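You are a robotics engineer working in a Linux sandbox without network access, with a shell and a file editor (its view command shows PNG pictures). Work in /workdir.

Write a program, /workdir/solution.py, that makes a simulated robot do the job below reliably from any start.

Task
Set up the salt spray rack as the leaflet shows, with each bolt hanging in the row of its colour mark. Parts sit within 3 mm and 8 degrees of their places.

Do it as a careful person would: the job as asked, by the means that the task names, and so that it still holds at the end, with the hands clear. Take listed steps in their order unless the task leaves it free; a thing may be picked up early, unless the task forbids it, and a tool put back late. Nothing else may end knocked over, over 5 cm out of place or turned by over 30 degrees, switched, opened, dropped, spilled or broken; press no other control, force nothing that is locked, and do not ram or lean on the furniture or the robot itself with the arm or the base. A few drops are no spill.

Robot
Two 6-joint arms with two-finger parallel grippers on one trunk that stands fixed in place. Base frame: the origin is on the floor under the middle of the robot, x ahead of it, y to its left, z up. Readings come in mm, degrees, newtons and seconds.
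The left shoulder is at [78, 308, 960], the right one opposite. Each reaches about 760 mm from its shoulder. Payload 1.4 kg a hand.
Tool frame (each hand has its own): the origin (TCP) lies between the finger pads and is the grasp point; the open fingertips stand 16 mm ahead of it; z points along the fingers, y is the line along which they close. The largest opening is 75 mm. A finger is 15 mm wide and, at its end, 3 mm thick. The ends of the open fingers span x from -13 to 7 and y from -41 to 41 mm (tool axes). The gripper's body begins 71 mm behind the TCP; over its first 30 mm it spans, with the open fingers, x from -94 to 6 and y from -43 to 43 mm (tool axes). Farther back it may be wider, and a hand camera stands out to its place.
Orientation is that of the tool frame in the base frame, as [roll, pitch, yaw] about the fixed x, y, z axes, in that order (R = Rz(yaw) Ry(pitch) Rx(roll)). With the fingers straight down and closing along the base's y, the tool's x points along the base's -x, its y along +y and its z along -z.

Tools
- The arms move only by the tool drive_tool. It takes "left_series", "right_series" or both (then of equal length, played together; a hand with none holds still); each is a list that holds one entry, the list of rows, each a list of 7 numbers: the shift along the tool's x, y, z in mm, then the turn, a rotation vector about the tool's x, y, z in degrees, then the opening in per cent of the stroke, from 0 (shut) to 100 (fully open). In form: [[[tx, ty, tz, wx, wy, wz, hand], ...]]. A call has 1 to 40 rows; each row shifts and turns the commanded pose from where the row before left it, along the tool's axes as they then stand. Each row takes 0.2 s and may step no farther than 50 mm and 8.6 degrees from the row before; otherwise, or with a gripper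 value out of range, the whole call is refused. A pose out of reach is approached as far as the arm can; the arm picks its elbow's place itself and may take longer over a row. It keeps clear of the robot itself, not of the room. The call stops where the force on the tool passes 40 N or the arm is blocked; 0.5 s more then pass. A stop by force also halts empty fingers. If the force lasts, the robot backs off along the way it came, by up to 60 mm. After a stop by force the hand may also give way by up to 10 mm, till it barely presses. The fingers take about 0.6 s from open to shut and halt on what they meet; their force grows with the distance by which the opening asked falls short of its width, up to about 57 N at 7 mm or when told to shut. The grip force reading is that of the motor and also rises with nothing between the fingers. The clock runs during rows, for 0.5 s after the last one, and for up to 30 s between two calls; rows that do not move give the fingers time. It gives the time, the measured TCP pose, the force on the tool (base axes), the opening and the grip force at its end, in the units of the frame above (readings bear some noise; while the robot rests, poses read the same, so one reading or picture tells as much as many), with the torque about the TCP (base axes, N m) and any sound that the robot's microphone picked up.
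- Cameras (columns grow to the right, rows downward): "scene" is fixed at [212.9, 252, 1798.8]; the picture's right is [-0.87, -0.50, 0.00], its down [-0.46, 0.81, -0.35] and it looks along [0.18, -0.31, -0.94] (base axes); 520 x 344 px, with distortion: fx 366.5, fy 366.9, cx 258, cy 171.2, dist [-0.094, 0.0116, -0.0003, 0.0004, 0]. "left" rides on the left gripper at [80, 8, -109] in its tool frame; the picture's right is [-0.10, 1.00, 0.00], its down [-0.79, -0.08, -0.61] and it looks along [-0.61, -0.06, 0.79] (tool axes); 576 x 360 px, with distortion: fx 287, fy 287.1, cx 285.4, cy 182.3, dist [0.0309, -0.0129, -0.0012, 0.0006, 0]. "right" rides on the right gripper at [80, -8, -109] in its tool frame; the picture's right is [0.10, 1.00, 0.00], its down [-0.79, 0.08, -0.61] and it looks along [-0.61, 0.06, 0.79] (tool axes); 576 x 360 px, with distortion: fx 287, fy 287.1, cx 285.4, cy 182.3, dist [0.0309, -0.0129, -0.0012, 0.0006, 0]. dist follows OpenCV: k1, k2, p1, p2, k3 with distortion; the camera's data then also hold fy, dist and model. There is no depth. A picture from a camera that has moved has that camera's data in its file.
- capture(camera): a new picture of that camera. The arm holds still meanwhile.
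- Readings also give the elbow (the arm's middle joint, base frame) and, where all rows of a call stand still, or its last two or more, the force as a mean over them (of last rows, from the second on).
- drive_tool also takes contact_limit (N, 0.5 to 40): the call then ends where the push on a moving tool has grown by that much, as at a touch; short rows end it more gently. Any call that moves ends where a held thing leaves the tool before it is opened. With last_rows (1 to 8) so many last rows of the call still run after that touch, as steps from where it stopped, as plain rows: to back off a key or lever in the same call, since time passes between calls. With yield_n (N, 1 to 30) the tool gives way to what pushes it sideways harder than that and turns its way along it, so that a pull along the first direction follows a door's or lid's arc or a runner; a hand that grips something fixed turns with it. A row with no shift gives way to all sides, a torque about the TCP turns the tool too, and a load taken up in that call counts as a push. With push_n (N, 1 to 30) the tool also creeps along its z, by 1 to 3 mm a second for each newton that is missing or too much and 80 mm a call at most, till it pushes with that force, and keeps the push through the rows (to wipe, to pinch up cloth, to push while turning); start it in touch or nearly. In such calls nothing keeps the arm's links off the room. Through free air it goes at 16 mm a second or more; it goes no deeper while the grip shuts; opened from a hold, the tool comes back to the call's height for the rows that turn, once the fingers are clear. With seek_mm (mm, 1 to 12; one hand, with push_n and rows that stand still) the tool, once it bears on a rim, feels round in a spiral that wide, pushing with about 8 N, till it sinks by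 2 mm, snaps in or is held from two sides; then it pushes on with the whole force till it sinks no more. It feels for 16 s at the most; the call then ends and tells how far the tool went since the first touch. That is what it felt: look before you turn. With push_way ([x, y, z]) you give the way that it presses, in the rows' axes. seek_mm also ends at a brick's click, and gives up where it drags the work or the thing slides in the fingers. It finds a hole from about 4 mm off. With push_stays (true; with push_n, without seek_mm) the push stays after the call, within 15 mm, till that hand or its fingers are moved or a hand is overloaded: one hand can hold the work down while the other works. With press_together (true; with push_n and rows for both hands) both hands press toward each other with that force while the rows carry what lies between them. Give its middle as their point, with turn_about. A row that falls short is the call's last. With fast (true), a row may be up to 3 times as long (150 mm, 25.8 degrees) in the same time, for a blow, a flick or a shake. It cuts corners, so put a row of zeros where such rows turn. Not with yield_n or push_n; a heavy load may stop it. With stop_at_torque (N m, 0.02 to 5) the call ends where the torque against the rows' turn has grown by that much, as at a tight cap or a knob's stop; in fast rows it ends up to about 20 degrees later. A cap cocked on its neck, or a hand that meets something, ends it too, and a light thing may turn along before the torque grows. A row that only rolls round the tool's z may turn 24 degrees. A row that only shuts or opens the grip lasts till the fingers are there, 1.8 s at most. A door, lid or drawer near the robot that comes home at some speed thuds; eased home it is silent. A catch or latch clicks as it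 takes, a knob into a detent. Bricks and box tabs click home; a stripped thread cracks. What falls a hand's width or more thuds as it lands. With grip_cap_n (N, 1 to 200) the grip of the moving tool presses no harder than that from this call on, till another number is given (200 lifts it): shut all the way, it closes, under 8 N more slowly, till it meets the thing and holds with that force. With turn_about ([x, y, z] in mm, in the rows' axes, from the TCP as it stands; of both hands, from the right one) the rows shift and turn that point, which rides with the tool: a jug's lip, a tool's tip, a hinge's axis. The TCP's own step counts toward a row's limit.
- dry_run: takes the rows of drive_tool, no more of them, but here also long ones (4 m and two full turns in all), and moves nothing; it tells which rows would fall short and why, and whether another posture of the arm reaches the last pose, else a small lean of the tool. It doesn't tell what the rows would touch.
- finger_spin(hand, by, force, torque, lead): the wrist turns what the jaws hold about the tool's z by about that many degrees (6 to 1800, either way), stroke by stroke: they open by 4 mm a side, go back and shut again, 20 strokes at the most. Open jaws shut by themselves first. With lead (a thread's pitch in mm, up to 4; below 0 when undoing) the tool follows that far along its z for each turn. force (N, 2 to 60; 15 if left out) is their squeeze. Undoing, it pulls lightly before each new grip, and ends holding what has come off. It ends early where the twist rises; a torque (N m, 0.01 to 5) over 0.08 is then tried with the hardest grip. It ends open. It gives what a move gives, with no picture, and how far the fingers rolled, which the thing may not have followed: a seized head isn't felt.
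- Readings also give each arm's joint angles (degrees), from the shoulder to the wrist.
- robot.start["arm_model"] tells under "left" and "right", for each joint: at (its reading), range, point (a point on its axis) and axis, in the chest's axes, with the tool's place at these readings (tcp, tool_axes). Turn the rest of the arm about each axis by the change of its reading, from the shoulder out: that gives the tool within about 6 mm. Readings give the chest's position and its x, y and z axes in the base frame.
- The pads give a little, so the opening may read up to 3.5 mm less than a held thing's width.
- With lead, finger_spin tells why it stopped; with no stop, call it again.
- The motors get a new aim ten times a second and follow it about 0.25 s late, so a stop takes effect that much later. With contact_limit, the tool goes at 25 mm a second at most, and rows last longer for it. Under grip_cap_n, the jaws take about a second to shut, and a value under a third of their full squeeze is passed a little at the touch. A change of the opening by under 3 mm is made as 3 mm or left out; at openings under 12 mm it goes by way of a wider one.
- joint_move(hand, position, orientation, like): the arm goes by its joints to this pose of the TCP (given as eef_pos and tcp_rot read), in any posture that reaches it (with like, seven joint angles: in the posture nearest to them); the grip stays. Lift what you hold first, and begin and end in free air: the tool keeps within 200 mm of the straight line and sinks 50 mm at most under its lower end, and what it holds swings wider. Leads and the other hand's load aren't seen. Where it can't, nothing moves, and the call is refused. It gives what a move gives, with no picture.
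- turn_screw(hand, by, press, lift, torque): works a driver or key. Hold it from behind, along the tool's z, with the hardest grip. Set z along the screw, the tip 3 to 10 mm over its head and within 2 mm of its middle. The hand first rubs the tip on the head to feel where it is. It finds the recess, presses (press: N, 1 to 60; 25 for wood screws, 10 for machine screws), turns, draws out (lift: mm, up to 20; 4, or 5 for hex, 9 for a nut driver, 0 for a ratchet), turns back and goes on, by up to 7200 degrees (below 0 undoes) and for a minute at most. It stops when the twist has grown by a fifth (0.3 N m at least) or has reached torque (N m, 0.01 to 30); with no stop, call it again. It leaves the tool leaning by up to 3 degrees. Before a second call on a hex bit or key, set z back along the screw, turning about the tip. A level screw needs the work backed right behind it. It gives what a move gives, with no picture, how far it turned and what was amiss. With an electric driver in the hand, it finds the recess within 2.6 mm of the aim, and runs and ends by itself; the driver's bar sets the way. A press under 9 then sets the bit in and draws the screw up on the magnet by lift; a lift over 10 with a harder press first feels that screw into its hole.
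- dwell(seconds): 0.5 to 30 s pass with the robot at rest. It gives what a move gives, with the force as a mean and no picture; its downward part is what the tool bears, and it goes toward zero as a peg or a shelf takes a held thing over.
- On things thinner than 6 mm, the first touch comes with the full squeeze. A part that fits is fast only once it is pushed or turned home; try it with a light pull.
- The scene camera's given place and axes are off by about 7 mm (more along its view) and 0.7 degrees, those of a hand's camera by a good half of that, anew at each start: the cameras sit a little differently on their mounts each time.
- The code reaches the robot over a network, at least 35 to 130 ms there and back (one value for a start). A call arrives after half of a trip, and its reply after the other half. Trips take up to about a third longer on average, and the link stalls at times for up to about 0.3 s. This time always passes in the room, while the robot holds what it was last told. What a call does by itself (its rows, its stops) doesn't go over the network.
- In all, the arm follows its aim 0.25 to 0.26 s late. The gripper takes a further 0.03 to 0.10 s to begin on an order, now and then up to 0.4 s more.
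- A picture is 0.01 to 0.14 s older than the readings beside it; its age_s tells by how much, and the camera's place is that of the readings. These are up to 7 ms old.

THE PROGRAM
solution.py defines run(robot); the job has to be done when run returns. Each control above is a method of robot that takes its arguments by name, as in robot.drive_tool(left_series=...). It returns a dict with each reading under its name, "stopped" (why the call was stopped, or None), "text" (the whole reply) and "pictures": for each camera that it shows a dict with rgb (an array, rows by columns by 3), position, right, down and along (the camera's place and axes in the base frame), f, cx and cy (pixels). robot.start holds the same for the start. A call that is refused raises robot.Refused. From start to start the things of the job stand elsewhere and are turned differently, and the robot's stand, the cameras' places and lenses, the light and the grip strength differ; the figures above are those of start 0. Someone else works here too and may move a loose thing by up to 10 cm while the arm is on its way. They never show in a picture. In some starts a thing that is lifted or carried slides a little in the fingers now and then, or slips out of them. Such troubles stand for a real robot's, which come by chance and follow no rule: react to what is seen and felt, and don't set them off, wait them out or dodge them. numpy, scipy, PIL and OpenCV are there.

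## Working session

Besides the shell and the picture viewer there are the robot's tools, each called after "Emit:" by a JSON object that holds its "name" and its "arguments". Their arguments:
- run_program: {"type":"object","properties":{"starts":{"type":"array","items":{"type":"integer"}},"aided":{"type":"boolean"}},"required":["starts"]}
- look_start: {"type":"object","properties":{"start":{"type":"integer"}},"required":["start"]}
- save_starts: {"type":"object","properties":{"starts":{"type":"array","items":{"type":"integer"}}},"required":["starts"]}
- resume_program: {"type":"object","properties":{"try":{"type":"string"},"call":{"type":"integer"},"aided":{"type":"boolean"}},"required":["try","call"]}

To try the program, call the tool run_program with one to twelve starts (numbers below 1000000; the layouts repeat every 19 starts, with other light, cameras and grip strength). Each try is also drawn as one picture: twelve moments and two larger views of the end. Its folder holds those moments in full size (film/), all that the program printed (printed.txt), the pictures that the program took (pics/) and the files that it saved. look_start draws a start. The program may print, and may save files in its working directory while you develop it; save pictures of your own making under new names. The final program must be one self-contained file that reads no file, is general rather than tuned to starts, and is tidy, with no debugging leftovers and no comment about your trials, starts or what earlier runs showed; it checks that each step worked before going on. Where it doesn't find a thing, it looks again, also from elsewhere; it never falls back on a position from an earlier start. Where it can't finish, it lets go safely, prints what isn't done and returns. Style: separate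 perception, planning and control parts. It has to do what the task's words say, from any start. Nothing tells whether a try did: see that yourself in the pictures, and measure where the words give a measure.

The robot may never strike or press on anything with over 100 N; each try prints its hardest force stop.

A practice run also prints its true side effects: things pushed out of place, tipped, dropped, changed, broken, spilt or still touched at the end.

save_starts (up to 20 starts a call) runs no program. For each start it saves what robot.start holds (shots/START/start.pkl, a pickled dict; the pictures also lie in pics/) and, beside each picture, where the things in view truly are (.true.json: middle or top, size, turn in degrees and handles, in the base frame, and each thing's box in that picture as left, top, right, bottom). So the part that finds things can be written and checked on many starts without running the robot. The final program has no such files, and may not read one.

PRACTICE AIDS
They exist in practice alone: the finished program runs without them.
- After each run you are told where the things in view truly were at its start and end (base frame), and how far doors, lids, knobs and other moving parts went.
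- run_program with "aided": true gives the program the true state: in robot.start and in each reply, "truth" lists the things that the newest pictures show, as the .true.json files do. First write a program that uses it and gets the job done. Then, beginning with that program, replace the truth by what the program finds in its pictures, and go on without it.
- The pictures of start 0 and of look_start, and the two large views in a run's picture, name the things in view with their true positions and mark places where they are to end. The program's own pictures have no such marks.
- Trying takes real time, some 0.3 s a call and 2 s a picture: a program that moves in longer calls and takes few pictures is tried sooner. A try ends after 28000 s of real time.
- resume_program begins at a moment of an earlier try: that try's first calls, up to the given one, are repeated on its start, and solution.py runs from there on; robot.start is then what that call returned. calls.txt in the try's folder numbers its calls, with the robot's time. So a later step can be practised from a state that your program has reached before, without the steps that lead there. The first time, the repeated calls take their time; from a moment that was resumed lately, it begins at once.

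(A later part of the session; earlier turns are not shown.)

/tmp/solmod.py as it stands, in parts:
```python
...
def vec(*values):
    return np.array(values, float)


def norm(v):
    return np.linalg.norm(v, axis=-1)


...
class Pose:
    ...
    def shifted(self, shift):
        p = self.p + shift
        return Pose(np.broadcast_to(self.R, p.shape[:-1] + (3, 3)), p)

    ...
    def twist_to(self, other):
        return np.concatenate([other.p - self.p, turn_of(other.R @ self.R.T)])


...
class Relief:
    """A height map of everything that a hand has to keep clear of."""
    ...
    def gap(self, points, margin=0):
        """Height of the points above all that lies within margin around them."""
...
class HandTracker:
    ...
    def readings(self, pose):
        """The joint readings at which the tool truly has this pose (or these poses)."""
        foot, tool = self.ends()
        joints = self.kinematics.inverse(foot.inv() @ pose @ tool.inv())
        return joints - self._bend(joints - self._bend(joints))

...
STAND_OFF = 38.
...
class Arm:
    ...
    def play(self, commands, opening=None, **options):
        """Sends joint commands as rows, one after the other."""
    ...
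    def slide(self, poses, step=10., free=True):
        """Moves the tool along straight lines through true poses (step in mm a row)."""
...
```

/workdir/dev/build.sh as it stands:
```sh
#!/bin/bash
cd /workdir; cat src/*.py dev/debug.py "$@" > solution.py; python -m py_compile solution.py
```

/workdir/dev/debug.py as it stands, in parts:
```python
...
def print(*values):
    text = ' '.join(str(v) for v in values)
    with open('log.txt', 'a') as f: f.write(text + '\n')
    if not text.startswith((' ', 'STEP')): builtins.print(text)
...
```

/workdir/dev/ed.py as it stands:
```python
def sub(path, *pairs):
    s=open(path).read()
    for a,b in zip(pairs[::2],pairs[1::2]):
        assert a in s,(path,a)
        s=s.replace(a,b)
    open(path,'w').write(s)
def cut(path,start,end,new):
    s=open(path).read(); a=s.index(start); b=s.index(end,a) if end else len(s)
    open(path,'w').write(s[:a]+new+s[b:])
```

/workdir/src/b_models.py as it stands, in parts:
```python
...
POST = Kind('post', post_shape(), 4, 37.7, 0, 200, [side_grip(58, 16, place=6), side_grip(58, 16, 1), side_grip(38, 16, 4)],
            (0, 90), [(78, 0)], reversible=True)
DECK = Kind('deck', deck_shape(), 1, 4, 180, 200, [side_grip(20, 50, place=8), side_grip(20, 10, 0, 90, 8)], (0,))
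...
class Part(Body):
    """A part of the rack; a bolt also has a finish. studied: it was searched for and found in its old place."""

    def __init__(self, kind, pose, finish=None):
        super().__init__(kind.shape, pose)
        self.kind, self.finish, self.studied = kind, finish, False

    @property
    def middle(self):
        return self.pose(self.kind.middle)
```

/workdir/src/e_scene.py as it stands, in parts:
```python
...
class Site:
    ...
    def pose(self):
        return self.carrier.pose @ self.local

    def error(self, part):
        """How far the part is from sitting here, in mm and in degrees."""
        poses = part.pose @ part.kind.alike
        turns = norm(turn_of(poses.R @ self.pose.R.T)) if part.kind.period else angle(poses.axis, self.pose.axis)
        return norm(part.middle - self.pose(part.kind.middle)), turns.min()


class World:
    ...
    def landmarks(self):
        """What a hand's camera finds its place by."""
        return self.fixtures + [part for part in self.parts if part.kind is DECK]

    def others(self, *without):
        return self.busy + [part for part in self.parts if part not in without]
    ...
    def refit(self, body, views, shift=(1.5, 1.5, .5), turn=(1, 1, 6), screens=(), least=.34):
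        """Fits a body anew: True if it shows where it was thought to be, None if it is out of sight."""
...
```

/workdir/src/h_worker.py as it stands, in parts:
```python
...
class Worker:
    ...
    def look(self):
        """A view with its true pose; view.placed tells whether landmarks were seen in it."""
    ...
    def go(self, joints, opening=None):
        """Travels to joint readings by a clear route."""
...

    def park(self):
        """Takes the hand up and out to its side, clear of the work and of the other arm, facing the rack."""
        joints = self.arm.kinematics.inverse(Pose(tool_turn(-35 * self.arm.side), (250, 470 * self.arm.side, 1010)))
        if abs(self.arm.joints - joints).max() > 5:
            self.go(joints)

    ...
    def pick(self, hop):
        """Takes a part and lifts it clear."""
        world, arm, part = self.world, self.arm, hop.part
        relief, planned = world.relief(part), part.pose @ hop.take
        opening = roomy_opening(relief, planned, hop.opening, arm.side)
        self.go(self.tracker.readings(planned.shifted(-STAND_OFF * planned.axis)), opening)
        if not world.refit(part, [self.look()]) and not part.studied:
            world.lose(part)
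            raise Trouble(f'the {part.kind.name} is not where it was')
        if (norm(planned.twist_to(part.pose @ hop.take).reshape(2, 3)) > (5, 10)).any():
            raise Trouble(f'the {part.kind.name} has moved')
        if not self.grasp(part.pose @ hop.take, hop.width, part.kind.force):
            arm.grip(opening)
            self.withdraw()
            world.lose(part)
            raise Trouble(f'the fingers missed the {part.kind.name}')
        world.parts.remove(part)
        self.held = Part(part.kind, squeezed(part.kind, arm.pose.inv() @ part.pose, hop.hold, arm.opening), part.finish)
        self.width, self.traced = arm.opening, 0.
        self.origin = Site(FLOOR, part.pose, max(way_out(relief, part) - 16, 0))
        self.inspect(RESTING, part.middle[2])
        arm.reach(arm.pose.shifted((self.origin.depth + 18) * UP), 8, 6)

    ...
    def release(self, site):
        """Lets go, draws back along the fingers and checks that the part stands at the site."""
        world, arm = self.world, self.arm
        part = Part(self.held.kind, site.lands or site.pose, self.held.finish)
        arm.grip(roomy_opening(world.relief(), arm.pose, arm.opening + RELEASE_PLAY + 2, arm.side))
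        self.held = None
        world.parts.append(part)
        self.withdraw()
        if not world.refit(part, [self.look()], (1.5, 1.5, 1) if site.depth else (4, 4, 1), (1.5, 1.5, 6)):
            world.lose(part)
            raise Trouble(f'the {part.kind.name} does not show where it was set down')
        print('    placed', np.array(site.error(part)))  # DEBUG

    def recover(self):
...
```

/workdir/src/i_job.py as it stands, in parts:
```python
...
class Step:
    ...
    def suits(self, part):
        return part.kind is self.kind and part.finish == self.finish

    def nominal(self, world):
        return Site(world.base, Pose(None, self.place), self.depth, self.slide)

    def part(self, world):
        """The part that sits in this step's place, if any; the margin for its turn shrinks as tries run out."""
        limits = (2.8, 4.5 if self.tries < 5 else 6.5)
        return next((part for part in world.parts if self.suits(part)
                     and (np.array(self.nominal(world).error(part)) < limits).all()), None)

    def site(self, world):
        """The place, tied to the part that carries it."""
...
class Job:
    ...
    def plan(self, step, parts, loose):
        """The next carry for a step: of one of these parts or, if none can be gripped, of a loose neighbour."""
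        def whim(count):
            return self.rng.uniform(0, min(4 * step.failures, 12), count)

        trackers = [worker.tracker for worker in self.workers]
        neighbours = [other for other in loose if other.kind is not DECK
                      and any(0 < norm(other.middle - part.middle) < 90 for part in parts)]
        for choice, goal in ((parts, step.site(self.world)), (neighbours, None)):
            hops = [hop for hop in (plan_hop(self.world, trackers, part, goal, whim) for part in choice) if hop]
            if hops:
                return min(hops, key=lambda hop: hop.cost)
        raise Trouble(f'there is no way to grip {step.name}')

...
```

```bash
cd /workdir; cp -r src old/src_016; cd dev; cat > /tmp/e.py <<'EOF'
from ed import *
S='../src/'
sub(S+'b_models.py',
'''    """A part of the rack; a bolt also has a finish. studied: it was searched for and found in its old place."""
''','''    """A part of the rack; a bolt also has a finish.

    studied: it was searched for and found in its old place; snug: it stands in a hole that leaves it no play."""
''',
"self.kind, self.finish, self.studied = kind, finish, False","self.kind, self.finish, self.studied, self.snug = kind, finish, False, False")
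sub(S+'e_scene.py',
"if part.kind is DECK]\n\n    def others","if part.kind is DECK or part.snug]\n\n    def others",
'''        return norm(part.middle - self.pose(part.kind.middle)), turns.min()
''','''        return vec(norm(part.middle - self.pose(part.kind.middle)), turns.min())

    def is_blocked(self, kind, body):
        """Whether a body is in the way of a part of this kind that is to sit here."""
        return Relief([body]).gap(self.pose(kind.skin)).min() < 0
''')
sub(S+'h_worker.py',
'''    def park(self):''','''    def arrive(self, pose, opening):
        """Travels to a pose and gives a view from there; goes on and looks again while that shows the hand off it."""
        self.go(self.tracker.readings(pose), opening)
        view = self.look()
        for _ in range(2):
            print('    arrive', self.arm.pose.twist_to(pose))  # DEBUG
            if norm(self.arm.pose.p - pose.p) > 6:
                self.arm.slide([pose], 6)
                view = self.look()
            else: break  # DEBUG
        return view

    def park(self):''',
'''        self.go(self.tracker.readings(planned.shifted(-STAND_OFF * planned.axis)), opening)
        if not world.refit(part, [self.look()]) and not part.studied:''',
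'''        view = self.arrive(planned.shifted(-STAND_OFF * planned.axis), opening)
        if not world.refit(part, [view]) and not part.studied:''',
'''        print('    placed', np.array(site.error(part)))  # DEBUG
''','''        print('    placed', site.error(part))  # DEBUG
        if part.kind is POST and site.carrier is world.base and (site.error(part) < (2, 3)).all():
            part.pose, part.snug = site.pose, True
''')
sub(S+'i_job.py',
'''if self.suits(part)
                     and (np.array(self.nominal(world).error(part)) < limits).all()), None)''',
'''
                     if self.suits(part) and (self.nominal(world).error(part) < limits).all()), None)''',
"for part in world.parts \n","for part in world.parts\n",
'''        """The next carry for a step: of one of these parts or, if none can be gripped, of a loose neighbour."""''',
'''        """The next carry for a step: of a loose part that is in its place, else of one of these parts,
        else, if none can be gripped, of a loose neighbour."""''',
'''        trackers = [worker.tracker for worker in self.workers]
''','''        trackers, site = [worker.tracker for worker in self.workers], step.site(self.world)
        blockers = [part for part in loose if site.is_blocked(step.kind, part)]
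        strays = [part for part in blockers if part not in parts or len(blockers) > 1]
''',
'''((parts, step.site(self.world)), (neighbours, None))''','''((strays, None), (blockers or parts, site), (neighbours, None))''')
EOF
python /tmp/e.py; grep -n "def plan" -A18 ../src/i_job.py; grep -n "def part" -A6 ../src/i_job.py
```

```text
114:    def plan(self, step, parts, loose):
115-        """The next carry for a step: of one of these parts or, if none can be gripped, of a loose neighbour."""
116-        def whim(count):
117-            return self.rng.uniform(0, min(4 * step.failures, 12), count)
118-
119-        trackers = [worker.tracker for worker in self.workers]
120-        neighbours = [other for other in loose if other.kind is not DECK
121-                      and any(0 < norm(other.middle - part.middle) < 90 for part in parts)]
122-        for choice, goal in ((parts, step.site(self.world)), (neighbours, None)):
123-            hops = [hop for hop in (plan_hop(self.world, trackers, part, goal, whim) for part in choice) if hop]
124-            if hops:
125-                return min(hops, key=lambda hop: hop.cost)
126-        raise Trouble(f'there is no way to grip {step.name}')
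127-
128-    def work_on(self, step):
129-        """One search or one carry toward getting a step done."""
130-        world = self.world
131-        placed = [other.part(world) for other in self.steps]
132-        loose = [part for part in world.parts if part not in placed]
21:    def part(self, world):
22-        """The part that sits in this step's place, if any; the margin for its turn shrinks as tries run out."""
23-        limits = (2.8, 4.5 if self.tries < 5 else 6.5)
24-        return next((part for part in world.parts if self.suits(part)
25-                     and (np.array(self.nominal(world).error(part)) < limits).all()), None)
26-
27-    def site(self, world):Traceback (most recent call last):
  File "/tmp/e.py", line 1, in <module>
    from ed import *
ModuleNotFoundError: No module named 'ed'
```

```bash
cd /workdir/dev; python - <<'EOF'
s=open('/tmp/e.py').read()
s=s.replace('''"""Whether a body is in the way of a part of this kind that is to sit here."""
        return Relief([body]).gap(self.pose(kind.skin)).min() < 0''','''"""Whether a body lies in, over or under the place that a part of this kind takes up here."""
        return Relief([body]).gap(self.pose(kind.skin) * [1, 1, 0]).min() < 0''')
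s=s.replace('''        strays = [part for part in blockers if part not in parts or len(blockers) > 1]
''','''        strays = [part for part in blockers if part not in parts or len(blockers) > 1]
        parts = [part for part in parts if part in blockers] or parts
''').replace("(blockers or parts, site)","(parts, site)")
open('e_tmp.py','w').write(s)
EOF
python e_tmp.py; rm e_tmp.py; grep -n "def plan" -A20 ../src/i_job.py; grep -n "def part" -A6 ../src/i_job.py; bash build.sh; cat w3.py | head -50
```

```text
114:    def plan(self, step, parts, loose):
115-        """The next carry for a step: of a loose part that is in its place, else of one of these parts,
116-        else, if none can be gripped, of a loose neighbour."""
117-        def whim(count):
118-            return self.rng.uniform(0, min(4 * step.failures, 12), count)
119-
120-        trackers, site = [worker.tracker for worker in self.workers], step.site(self.world)
121-        blockers = [part for part in loose if site.is_blocked(step.kind, part)]
122-        strays = [part for part in blockers if part not in parts or len(blockers) > 1]
123-        parts = [part for part in parts if part in blockers] or parts
124-        neighbours = [other for other in loose if other.kind is not DECK
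125-                      and any(0 < norm(other.middle - part.middle) < 90 for part in parts)]
126-        for choice, goal in ((strays, None), (parts, site), (neighbours, None)):
127-            hops = [hop for hop in (plan_hop(self.world, trackers, part, goal, whim) for part in choice) if hop]
128-            if hops:
129-                return min(hops, key=lambda hop: hop.cost)
130-        raise Trouble(f'there is no way to grip {step.name}')
131-
132-    def work_on(self, step):
133-        """One search or one carry toward getting a step done."""
134-        world = self.world
21:    def part(self, world):
22-        """The part that sits in this step's place, if any; the margin for its turn shrinks as tries run out."""
23-        limits = (2.8, 4.5 if self.tries < 5 else 6.5)
24-        return next((part for part in world.parts
25-                     if self.suits(part) and (self.nominal(world).error(part) < limits).all()), None)
26-
27-    def site(self, world):
from w1 import *
import json,time,io,contextlib
trs=[HandTracker(Kinematics(s)) for s in (1,-1)]
d0=D['012_start0']; CL=Pose(*d0['board']).inv()(d0['cloth'])
def layout(s,flip=1):
    T={}
    for c in ('scene','right','left'):
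        for t in json.load(open(f'/workdir/shots/{s}/pics/000_{c}.true.json'))['things']: T[(t['name'],tuple(t['centre']))]=t
    b=[t['centre'] for t in T.values() if t['name'].endswith('base')] or [[t['centre'][0]-50,t['centre'][1]-275] for t in T.values() if t['name'].endswith('deck')]
    w=World(Pose(None,(*b[0][:2],0))); w.leaflet=Body(leaflet_shape(),Pose(None,(b[0][0]+203,-60 if s==16 else -80,0))); w.cloth=Body(Shape().solid(w.board(CL)),Pose())
    for t in T.values():
        k=KN.get(t['name'].split()[-1])
        if k in (NUT,BOLT,TUBE,FUNNEL):
            R=attitude(t['yaw']+90*flip,t['tilt'],30) if t['tilt'] else attitude(t['yaw']+30)
            if t['tilt'] and k is TUBE and s==14: R=attitude(-10,t['tilt'])
            if 0<t['tilt']<60 and k is NUT: R=attitude(180 if t['centre'][0]<b[0][0] else 0,t['tilt'],30)
            w.parts.append(Part(k,Pose(R,vec(*t['centre'])-R@vec(0,0,k.length/2)),t['name'].split()[0] if k is BOLT else None))
    return w
class FakeWorker:
    def __init__(s,t): s.tracker=t
def job_of(w):
    j=Job.__new__(Job); j.world=w; j.workers=[FakeWorker(t) for t in trs]; j.steps=leaflet_steps(dict(zinc=45,yellow=0,black=-45)); j.rng=np.random.default_rng(0); return j
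def advance(j,step,limit=6):
    w=j.world; log=[]
    while step.part(w) is None and len(log)<limit:
        placed=[o.part(w) for o in j.steps]; loose=[p for p in w.parts if p not in placed]
        buf=io.StringIO()
        try:
            with contextlib.redirect_stdout(buf): hop=j.plan(step,[p for p in loose if step.suits(p)],loose)
        except Trouble: log.append('FAIL '+str([(p.middle.round(),p.pose.axis) for p in loose if step.suits(p)])); break
        if not hasattr(hop,'take'): log.append('NUDGE'); hop.part.pose=hop.part.pose.shifted(hop.shift); continue
        tool=hop.part.pose@hop.take
        log.append(f"{'' if step.suits(hop.part) else 'N:'}{hop.cost:.0f}{'L' if hop.tracker is trs[0] else ''}/w{hop.width:.0f}/t{angle(tool.axis,-UP):.0f}"+(f"/s{norm(turn_of(hop.hold.R@hop.take.R.T)):.0f}" if norm(turn_of(hop.hold.R@hop.take.R.T))>1 else '')+('' if hop.opening>hop.width+12.9 else '/narrow')+('' if hop.site.carrier is not FLOOR else f'>fl{angle(hop.site.pose.axis,UP):.0f}')+('>hole' if hop.site.carrier is w.block else ''))
        hop.part.pose=hop.site.lands or hop.site.pose
    return log
if __name__=='__main__':
  for s in map(int,sys.argv[1:]):
    for flip in (1,-1):
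        w=layout(s,flip)
        if flip<0 and all(angle(p.pose.axis,UP)<60 for p in w.parts): continue
        j=job_of(w); out=[]; t=time.time()
        for step in j.steps:
            log=advance(j,step)
            if log and (len(log)>1 or log[0][0] in 'FN' or float(log[0].split('/')[0].rstrip('L'))>20): out.append(step.kind.name+':'+' '.join(log))
            if log and log[-1].startswith('FAIL'): break
        print('L',s,flip,f'{time.time()-t:.0f}s',' | '.join(out),flush=True)
```

```bash
cd /workdir/dev; grep -n "def arrive" -A13 ../src/h_worker.py; grep -n "snug" ../src/*.py; timeout 500 python w3.py 0 5 7 14 2>&1 | tail -12
```

```text
69:    def arrive(self, pose, opening):
70-        """Travels to a pose and gives a view from there; goes on and looks again while that shows the hand off it."""
71-        self.go(self.tracker.readings(pose), opening)
72-        view = self.look()
73-        for _ in range(2):
74-            print('    arrive', self.arm.pose.twist_to(pose))  # DEBUG
75-            if norm(self.arm.pose.p - pose.p) > 6:
76-                self.arm.slide([pose], 6)
77-                view = self.look()
78-            else: break  # DEBUG
79-        return view
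80-
81-    def park(self):
82-        """Takes the hand up and out to its side, clear of the work and of the other arm, facing the rack."""
../src/b_models.py:166:    studied: it was searched for and found in its old place; snug: it stands in a hole that leaves it no play."""
../src/b_models.py:170:        self.kind, self.finish, self.studied, self.snug = kind, finish, False, False
../src/e_scene.py:57:        return self.fixtures + [part for part in self.parts if part.kind is DECK or part.snug]
../src/h_worker.py:232:            part.pose, part.snug = site.pose, True
L 0 1 15s nut:23/w24/t35
L 0 -1 18s nut:23/w24/t35 | tube:35/w32/t0>fl90 5/w32/t40
L 5 1 18s 
L 7 1 20s bolt:24/w27/t29
L 7 -1 23s bolt:64/w16/t22>fl85 11/w28/t50
L 14 1 12s bolt:21/w27/t24 | bolt:22/w28/t15/s12 | tube:39/w32/t51>fl90 6/w32/t35
L 14 -1 18s nut:29/w24/t15/narrow | bolt:26/w27/t18 | tube:39/w32/t51>fl90 6/w32/t35
```

Emit:
{"name": "run_program", "arguments": {"starts": [97,99,110,113,102,106,109,111]}}

```text
start 97: the program ran to its end; ended at 557 s after 341 calls; force stops 0; side effects: none; picture: runs/016_start97/film.png
truly, at the start (base frame, mm): plated sample nut middle [558.0, -280.0, 747.0], turned -137.0 degrees; plated sample nut middle [392.0, -583.0, 747.0], turned -32.0 degrees; rack post middle [330.0, 215.0, 792.0], turned -90.0 degrees; rack post middle [330.0, 163.0, 792.0], turned -90.0 degrees; rack post middle [330.0, 111.0, 792.0], turned -90.0 degrees; rack post middle [330.0, 59.0, 792.0], turned -90.0 degrees; rack deck middle [460.0, 140.0, 775.0], turned -90.0 degrees; zinc sample bolt middle [259.0, -491.0, 770.0], turned 132.0 degrees; zinc sample bolt middle [338.0, -322.0, 782.0], turned -155.0 degrees; yellow sample bolt middle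 [254.0, -327.0, 770.0], turned 61.0 degrees; yellow sample bolt middle [536.0, -464.0, 782.0], turned 66.0 degrees; black sample bolt middle [550.0, -354.0, 770.0], turned -18.0 degrees; black sample bolt middle [250.0, -389.0, 770.0], turned -64.0 degrees; fog collector tube middle [284.0, -237.0, 794.0], turned 170.0 degrees; fog collector funnel middle [335.0, -495.0, 778.0], turned -90.0 degrees; salt spray rack work board middle [410.0, -135.0, 761.0], turned -90.0 degrees
truly, at the end (base frame, mm): plated sample nut middle [374.0, -254.0, 775.0], turned -150.0 degrees; plated sample nut middle [375.0, -208.0, 775.0], turned 30.0 degrees; rack post middle [366.0, -13.0, 796.0], turned -121.0 degrees; rack post middle [454.0, -13.0, 796.0], turned -105.0 degrees; rack post middle [366.0, -163.0, 796.0], turned -134.0 degrees; rack post middle [454.0, -163.0, 796.0], turned -120.0 degrees; rack deck middle [410.0, -88.0, 839.0], turned -90.0 degrees; zinc sample bolt middle [376.0, -43.0, 812.0], turned -150.0 degrees; zinc sample bolt middle [443.0, -42.0, 812.0], turned -150.0 degrees; yellow sample bolt middle [376.0, -87.0, 812.0], turned 90.0 degrees; yellow sample bolt middle [444.0, -88.0, 812.0], turned 92.0 degrees; black sample bolt middle [376.0, -133.0, 812.0], turned -30.0 degrees; black sample bolt middle [444.0, -133.0, 812.0], turned -31.0 degrees; fog collector tube middle [438.0, -233.0, 799.0], turned 156.0 degrees; fog collector funnel middle [438.0, -234.0, 854.0], turned -58.0 degrees; orange cloth middle [529.0, -632.0, 761.0], its own corners [[596.0, -605.0, 757.0], [576.0, -717.0, 762.0], [583.0, -661.0, 792.0], [492.0, -546.0, 741.0]], 22% lying open
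a nut: the nut is not where it was
The rack is set up.

start 99: the program ran to its end; ended at 543 s after 331 calls; force stops 0; side effects: none; picture: runs/016_start99/film.png
truly, at the start (base frame, mm): plated sample nut middle [409.0, -514.0, 747.0], turned -89.0 degrees; plated sample nut middle [346.0, -444.0, 759.0], turned -164.0 degrees; rack post middle [380.0, 265.0, 792.0], turned -90.0 degrees; rack post middle [380.0, 213.0, 792.0], turned -90.0 degrees; rack post middle [380.0, 161.0, 792.0], turned -90.0 degrees; rack post middle [380.0, 109.0, 792.0], turned -90.0 degrees; rack deck middle [510.0, 190.0, 775.0], turned -90.0 degrees; zinc sample bolt middle [526.0, -255.0, 782.0], turned 95.0 degrees; zinc sample bolt middle [621.0, -378.0, 770.0], turned 27.0 degrees; yellow sample bolt middle [531.0, -478.0, 760.0], turned -3.0 degrees; yellow sample bolt middle [605.0, -435.0, 770.0], turned -12.0 degrees; black sample bolt middle [290.0, -391.0, 770.0], turned 153.0 degrees; black sample bolt middle [343.0, -220.0, 782.0], turned 45.0 degrees; fog collector tube middle [295.0, -236.0, 782.0], turned 91.0 degrees; fog collector funnel middle [607.0, -248.0, 764.0], turned -127.0 degrees; salt spray rack base middle [460.0, -85.0, 770.0], turned -90.0 degrees
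truly, at the end (base frame, mm): plated sample nut middle [425.0, -158.0, 775.0], turned -30.0 degrees; plated sample nut middle [426.0, -202.0, 775.0], turned -150.0 degrees; rack post middle [417.0, -112.0, 796.0], turned -136.0 degrees; rack post middle [505.0, 38.0, 796.0], turned -105.0 degrees; rack post middle [417.0, 38.0, 796.0], turned -105.0 degrees; rack post middle [505.0, -112.0, 796.0], turned -121.0 degrees; rack deck middle [461.0, -37.0, 839.0], turned -90.0 degrees; zinc sample bolt middle [496.0, 8.0, 812.0], turned 150.0 degrees; zinc sample bolt middle [428.0, 8.0, 812.0], turned 90.0 degrees; yellow sample bolt middle [427.0, -37.0, 812.0], turned 149.0 degrees; yellow sample bolt middle [495.0, -37.0, 812.0], turned 33.0 degrees; black sample bolt middle [427.0, -82.0, 812.0], turned -151.0 degrees; black sample bolt middle [495.0, -82.0, 812.0], turned 31.0 degrees; fog collector tube middle [488.0, -182.0, 799.0], turned 91.0 degrees; fog collector funnel middle [488.0, -183.0, 854.0], turned -113.0 degrees; orange cloth middle [580.0, -582.0, 761.0], its own corners [[646.0, -556.0, 756.0], [626.0, -667.0, 762.0], [633.0, -611.0, 792.0], [543.0, -499.0, 741.0]], 21% lying open
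The rack is set up.

start 110: the program ran to its end; ended at 722 s after 389 calls; force stops 0; side effects: none; picture: runs/016_start110/film.png
truly, at the start (base frame, mm): plated sample nut middle [424.0, -411.0, 759.0], turned 91.0 degrees; plated sample nut middle [313.0, -450.0, 747.0], turned -19.0 degrees; rack post middle [280.0, 315.0, 792.0], turned -90.0 degrees; rack post middle [280.0, 263.0, 792.0], turned -90.0 degrees; rack post middle [280.0, 211.0, 792.0], turned -90.0 degrees; rack post middle [280.0, 159.0, 792.0], turned -90.0 degrees; rack deck middle [410.0, 240.0, 775.0], turned -90.0 degrees; zinc sample bolt middle [267.0, -175.0, 782.0], turned -90.0 degrees; zinc sample bolt middle [528.0, -169.0, 770.0], turned -129.0 degrees; yellow sample bolt middle [404.0, -212.0, 782.0], turned 89.0 degrees; yellow sample bolt middle [211.0, -439.0, 770.0], turned -86.0 degrees; black sample bolt middle [529.0, -326.0, 750.0], turned 32.0 degrees; fog collector tube middle [194.0, -140.0, 782.0], turned -9.0 degrees; fog collector funnel middle [216.0, -316.0, 764.0], turned 176.0 degrees; salt spray rack base middle [360.0, -35.0, 770.0], turned -90.0 degrees; salt spray rack work board middle [360.0, -35.0, 761.0], turned -90.0 degrees
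truly, at the end (base frame, mm): plated sample nut middle [325.0, -108.0, 775.0], turned -151.0 degrees; plated sample nut middle [324.0, -153.0, 775.0], turned 90.0 degrees; rack post middle [404.0, 87.0, 796.0], turned -120.0 degrees; rack post middle [316.0, -63.0, 796.0], turned -135.0 degrees; rack post middle [316.0, 87.0, 796.0], turned -104.0 degrees; rack post middle [404.0, -63.0, 796.0], turned -105.0 degrees; rack deck middle [360.0, 12.0, 839.0], turned -90.0 degrees; zinc sample bolt middle [326.0, 57.0, 812.0], turned -92.0 degrees; zinc sample bolt middle [393.0, 58.0, 812.0], turned -87.0 degrees; yellow sample bolt middle [393.0, 12.0, 812.0], turned 88.0 degrees; yellow sample bolt middle [325.0, 12.0, 812.0], turned -90.0 degrees; black sample bolt middle [394.0, -33.0, 812.0], turned 90.0 degrees; black sample bolt middle [326.0, -33.0, 812.0], turned 149.0 degrees; fog collector tube middle [387.0, -132.0, 799.0], turned 7.0 degrees; fog collector funnel middle [388.0, -132.0, 854.0], turned -156.0 degrees; orange cloth middle [479.0, -532.0, 761.0], its own corners [[546.0, -505.0, 757.0], [526.0, -617.0, 762.0], [533.0, -561.0, 792.0], [440.0, -445.0, 741.0]], 22% lying open
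the collector tube: the tube is not where it was
the collector tube: the fingers missed the tube
The rack is set up.

start 113: the program ran to its end; ended at 598 s after 360 calls; force stops 0; side effects: none; picture: runs/016_start113/film.png
truly, at the start (base frame, mm): plated sample nut middle [362.0, -297.0, 759.0], turned 77.0 degrees; plated sample nut middle [594.0, -377.0, 747.0], turned 162.0 degrees; rack post middle [330.0, 265.0, 792.0], turned -90.0 degrees; rack post middle [330.0, 213.0, 792.0], turned -90.0 degrees; rack post middle [330.0, 161.0, 792.0], turned -90.0 degrees; rack post middle [330.0, 109.0, 792.0], turned -90.0 degrees; rack deck middle [460.0, 190.0, 775.0], turned -90.0 degrees; zinc sample bolt middle [237.0, -230.0, 770.0], turned 30.0 degrees; zinc sample bolt middle [519.0, -278.0, 782.0], turned 159.0 degrees; yellow sample bolt middle [494.0, -435.0, 782.0], turned 107.0 degrees; yellow sample bolt middle [255.0, -336.0, 770.0], turned 31.0 degrees; black sample bolt middle [610.0, -345.0, 750.0], turned 102.0 degrees; black sample bolt middle [584.0, -428.0, 770.0], turned 83.0 degrees; fog collector tube middle [241.0, -458.0, 782.0], turned 31.0 degrees; fog collector funnel middle [335.0, -445.0, 778.0], turned -90.0 degrees; salt spray rack base middle [410.0, -85.0, 770.0], turned -90.0 degrees
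truly, at the end (base frame, mm): plated sample nut middle [375.0, -159.0, 775.0], turned 90.0 degrees; plated sample nut middle [375.0, -205.0, 775.0], turned 90.0 degrees; rack post middle [366.0, 37.0, 796.0], turned -121.0 degrees; rack post middle [366.0, -113.0, 796.0], turned -136.0 degrees; rack post middle [454.0, 37.0, 796.0], turned -90.0 degrees; rack post middle [454.0, -113.0, 796.0], turned -120.0 degrees; rack deck middle [411.0, -39.0, 839.0], turned -90.0 degrees; zinc sample bolt middle [376.0, 6.0, 812.0], turned 151.0 degrees; zinc sample bolt middle [444.0, 6.0, 812.0], turned -147.0 degrees; yellow sample bolt middle [445.0, -38.0, 812.0], turned 151.0 degrees; yellow sample bolt middle [377.0, -38.0, 812.0], turned 31.0 degrees; black sample bolt middle [377.0, -83.0, 812.0], turned 90.0 degrees; black sample bolt middle [445.0, -84.0, 812.0], turned 150.0 degrees; fog collector tube middle [438.0, -184.0, 799.0], turned 92.0 degrees; fog collector funnel middle [439.0, -185.0, 854.0], turned -46.0 degrees; orange cloth middle [529.0, -582.0, 761.0], its own corners [[596.0, -555.0, 757.0], [576.0, -667.0, 762.0], [583.0, -611.0, 792.0], [492.0, -496.0, 741.0]], 22% lying open
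a nut: the nut is not where it was
The rack is set up.

start 102: the program ran to its end; ended at 1446 s after 707 calls; force stops 0; side effects: none; picture: runs/016_start102/film.png
truly, at the start (base frame, mm): plated sample nut middle [308.0, -172.0, 759.0], turned -109.0 degrees; plated sample nut middle [489.0, -124.0, 759.0], turned 59.0 degrees; rack post middle [280.0, 365.0, 792.0], turned -90.0 degrees; rack post middle [280.0, 313.0, 792.0], turned -90.0 degrees; rack post middle [280.0, 261.0, 792.0], turned -90.0 degrees; rack post middle [280.0, 209.0, 792.0], turned -90.0 degrees; rack deck middle [410.0, 290.0, 775.0], turned -90.0 degrees; zinc sample bolt middle [369.0, -343.0, 782.0], turned -16.0 degrees; zinc sample bolt middle [548.0, -241.0, 750.0], turned 40.0 degrees; yellow sample bolt middle [189.0, -163.0, 770.0], turned 135.0 degrees; yellow sample bolt middle [240.0, -423.0, 770.0], turned -123.0 degrees; black sample bolt middle [337.0, -240.0, 782.0], turned -87.0 degrees; black sample bolt middle [338.0, -417.0, 770.0], turned 128.0 degrees; fog collector tube middle [513.0, -321.0, 782.0], turned 42.0 degrees; fog collector funnel middle [203.0, -312.0, 764.0], turned -15.0 degrees; salt spray rack base middle [360.0, 15.0, 770.0], turned -90.0 degrees
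truly, at the end (base frame, mm): plated sample nut middle [325.0, -60.0, 775.0], turned -90.0 degrees; plated sample nut middle [325.0, -104.0, 775.0], turned -30.0 degrees; rack post middle [405.0, -14.0, 796.0], turned -147.0 degrees; rack post middle [405.0, 136.0, 796.0], turned -122.0 degrees; rack post middle [317.0, -14.0, 796.0], turned -121.0 degrees; rack post middle [317.0, 136.0, 796.0], turned -103.0 degrees; rack deck middle [362.0, 61.0, 839.0], turned -90.0 degrees; zinc sample bolt middle [395.0, 106.0, 812.0], turned 31.0 degrees; zinc sample bolt middle [327.0, 107.0, 812.0], turned 90.0 degrees; yellow sample bolt middle [375.0, -159.0, 777.0], turned 48.0 degrees; yellow sample bolt middle [395.0, 61.0, 812.0], turned -90.0 degrees; black sample bolt middle [337.0, -240.0, 782.0], turned -87.0 degrees; black sample bolt middle [338.0, -417.0, 770.0], turned 128.0 degrees; fog collector tube middle [513.0, -321.0, 782.0], turned 42.0 degrees; fog collector funnel middle [203.0, -312.0, 764.0], turned -15.0 degrees; orange cloth middle [479.0, -482.0, 761.0], its own corners [[546.0, -455.0, 757.0], [526.0, -567.0, 762.0], [533.0, -511.0, 792.0], [442.0, -396.0, 741.0]], 22% lying open
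the bolt does not show where it was set down
a yellow bolt: the bolt does not go into its place
Giving up: too many tries for a yellow bolt
Not done: a yellow bolt
Not done: a black bolt
Not done: a black bolt
Not done: the collector tube
Not done: the funnel
The rack is not finished.

start 106: the program ran to its end; ended at 579 s after 338 calls; force stops 0; side effects: none; picture: runs/016_start106/film.png
truly, at the start (base frame, mm): plated sample nut middle [435.0, -345.0, 759.0], turned 171.0 degrees; plated sample nut middle [637.0, -446.0, 747.0], turned 28.0 degrees; rack post middle [380.0, 265.0, 792.0], turned -90.0 degrees; rack post middle [380.0, 213.0, 792.0], turned -90.0 degrees; rack post middle [380.0, 161.0, 792.0], turned -90.0 degrees; rack post middle [380.0, 109.0, 792.0], turned -90.0 degrees; rack deck middle [510.0, 190.0, 775.0], turned -90.0 degrees; zinc sample bolt middle [324.0, -511.0, 770.0], turned -49.0 degrees; zinc sample bolt middle [370.0, -196.0, 782.0], turned 144.0 degrees; yellow sample bolt middle [627.0, -226.0, 750.0], turned 56.0 degrees; yellow sample bolt middle [297.0, -195.0, 770.0], turned -123.0 degrees; black sample bolt middle [447.0, -440.0, 782.0], turned -10.0 degrees; black sample bolt middle [634.0, -306.0, 750.0], turned -60.0 degrees; fog collector tube middle [294.0, -265.0, 782.0], turned -160.0 degrees; fog collector funnel middle [331.0, -410.0, 776.0], turned 171.0 degrees; salt spray rack work board middle [460.0, -85.0, 761.0], turned -90.0 degrees
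truly, at the end (base frame, mm): plated sample nut middle [424.0, -159.0, 775.0], turned 150.0 degrees; plated sample nut middle [425.0, -204.0, 775.0], turned 30.0 degrees; rack post middle [417.0, 37.0, 796.0], turned -120.0 degrees; rack post middle [504.0, 38.0, 796.0], turned -106.0 degrees; rack post middle [417.0, -113.0, 796.0], turned -120.0 degrees; rack deck middle [461.0, -37.0, 839.0], turned -90.0 degrees; zinc sample bolt middle [426.0, 7.0, 812.0], turned 30.0 degrees; zinc sample bolt middle [495.0, 7.0, 812.0], turned 150.0 degrees; yellow sample bolt middle [427.0, -37.0, 812.0], turned 149.0 degrees; yellow sample bolt middle [495.0, -37.0, 812.0], turned 151.0 degrees; black sample bolt middle [495.0, -82.0, 812.0], turned 30.0 degrees; black sample bolt middle [428.0, -83.0, 812.0], turned -30.0 degrees; fog collector tube middle [489.0, -182.0, 799.0], turned -161.0 degrees; fog collector funnel middle [489.0, -182.0, 854.0], turned -163.0 degrees; orange cloth middle [579.0, -582.0, 761.0], its own corners [[646.0, -555.0, 757.0], [626.0, -667.0, 762.0], [633.0, -611.0, 792.0], [542.0, -496.0, 741.0]], 22% lying open
The rack is set up.

start 109: the program ran to its end; ended at 843 s after 485 calls; force stops 0; side effects: none; picture: runs/016_start109/film.png
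truly, at the start (base frame, mm): plated sample nut middle [466.0, -228.0, 759.0], turned -84.0 degrees; plated sample nut middle [366.0, -379.0, 747.0], turned -42.0 degrees; rack post middle [430.0, 315.0, 792.0], turned -90.0 degrees; rack post middle [430.0, 263.0, 792.0], turned -90.0 degrees; rack post middle [430.0, 211.0, 792.0], turned -90.0 degrees; rack post middle [430.0, 159.0, 792.0], turned -90.0 degrees; rack deck middle [560.0, 240.0, 775.0], turned -90.0 degrees; zinc sample bolt middle [362.0, -264.0, 751.0], turned -24.0 degrees; zinc sample bolt middle [489.0, -304.0, 782.0], turned 143.0 degrees; yellow sample bolt middle [662.0, -164.0, 770.0], turned -85.0 degrees; yellow sample bolt middle [568.0, -390.0, 782.0], turned -95.0 degrees; black sample bolt middle [478.0, -508.0, 750.0], turned 14.0 degrees; black sample bolt middle [356.0, -349.0, 751.0], turned -38.0 degrees; fog collector tube middle [683.0, -226.0, 779.0], turned 75.0 degrees; fog collector funnel middle [667.0, -381.0, 764.0], turned -91.0 degrees; salt spray rack base middle [510.0, -35.0, 770.0], turned -90.0 degrees
truly, at the end (base frame, mm): plated sample nut middle [475.0, -109.0, 775.0], turned -30.0 degrees; plated sample nut middle [475.0, -154.0, 775.0], turned -31.0 degrees; rack post middle [467.0, -63.0, 796.0], turned -136.0 degrees; rack post middle [467.0, 87.0, 796.0], turned -119.0 degrees; rack post middle [555.0, 88.0, 796.0], turned -105.0 degrees; rack post middle [555.0, -63.0, 796.0], turned -102.0 degrees; rack deck middle [511.0, 12.0, 839.0], turned -90.0 degrees; zinc sample bolt middle [478.0, 57.0, 812.0], turned 91.0 degrees; zinc sample bolt middle [545.0, 58.0, 812.0], turned -148.0 degrees; yellow sample bolt middle [477.0, 12.0, 812.0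], turned -91.0 degrees; yellow sample bolt middle [545.0, 12.0, 812.0], turned -90.0 degrees; black sample bolt middle [477.0, -33.0, 812.0], turned 91.0 degrees; black sample bolt middle [546.0, -32.0, 812.0], turned 89.0 degrees; fog collector tube middle [539.0, -133.0, 799.0], turned 106.0 degrees; fog collector funnel middle [538.0, -132.0, 854.0], turned -90.0 degrees
a yellow bolt: the bolt does not show where it was set down
a black bolt: the bolt does not go into its place
The rack is set up.

start 111: the program ran to its end; ended at 606 s after 372 calls; force stops 0; side effects: none; picture: runs/016_start111/film.png
truly, at the start (base frame, mm): plated sample nut middle [371.0, -352.0, 754.0], turned 17.0 degrees; plated sample nut middle [390.0, -85.0, 759.0], turned -147.0 degrees; rack post middle [430.0, 365.0, 792.0], turned -90.0 degrees; rack post middle [430.0, 313.0, 792.0], turned -90.0 degrees; rack post middle [430.0, 261.0, 792.0], turned -90.0 degrees; rack post middle [430.0, 209.0, 792.0], turned -90.0 degrees; rack deck middle [560.0, 290.0, 775.0], turned -90.0 degrees; zinc sample bolt middle [677.0, -152.0, 770.0], turned 108.0 degrees; zinc sample bolt middle [359.0, -245.0, 770.0], turned -166.0 degrees; yellow sample bolt middle [668.0, -85.0, 770.0], turned -122.0 degrees; yellow sample bolt middle [621.0, -344.0, 782.0], turned -155.0 degrees; black sample bolt middle [619.0, -244.0, 782.0], turned 100.0 degrees; black sample bolt middle [409.0, -152.0, 782.0], turned 2.0 degrees; fog collector tube middle [697.0, -292.0, 756.0], turned -91.0 degrees; fog collector funnel middle [469.0, -424.0, 764.0], turned 166.0 degrees; salt spray rack base middle [510.0, 15.0, 770.0], turned -90.0 degrees
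truly, at the end (base frame, mm): plated sample nut middle [476.0, -103.0, 775.0], turned 151.0 degrees; plated sample nut middle [475.0, -59.0, 775.0], turned -90.0 degrees; rack post middle [554.0, 137.0, 796.0], turned -121.0 degrees; rack post middle [467.0, 137.0, 796.0], turned -105.0 degrees; rack post middle [466.0, -13.0, 796.0], turned -124.0 degrees; rack post middle [555.0, -13.0, 796.0], turned -102.0 degrees; rack deck middle [511.0, 62.0, 839.0], turned -90.0 degrees; zinc sample bolt middle [477.0, 106.0, 812.0], turned 150.0 degrees; zinc sample bolt middle [545.0, 106.0, 812.0], turned -149.0 degrees; yellow sample bolt middle [477.0, 62.0, 812.0], turned -149.0 degrees; yellow sample bolt middle [545.0, 62.0, 812.0], turned -149.0 degrees; black sample bolt middle [544.0, 16.0, 812.0], turned 150.0 degrees; black sample bolt middle [477.0, 17.0, 812.0], turned 31.0 degrees; fog collector tube middle [539.0, -83.0, 799.0], turned -143.0 degrees; fog collector funnel middle [540.0, -82.0, 854.0], turned -149.0 degrees
a yellow bolt: the hand does not fit where the bolt is to go
a yellow bolt: the bolt does not show where it was set down
The rack is set up.
```

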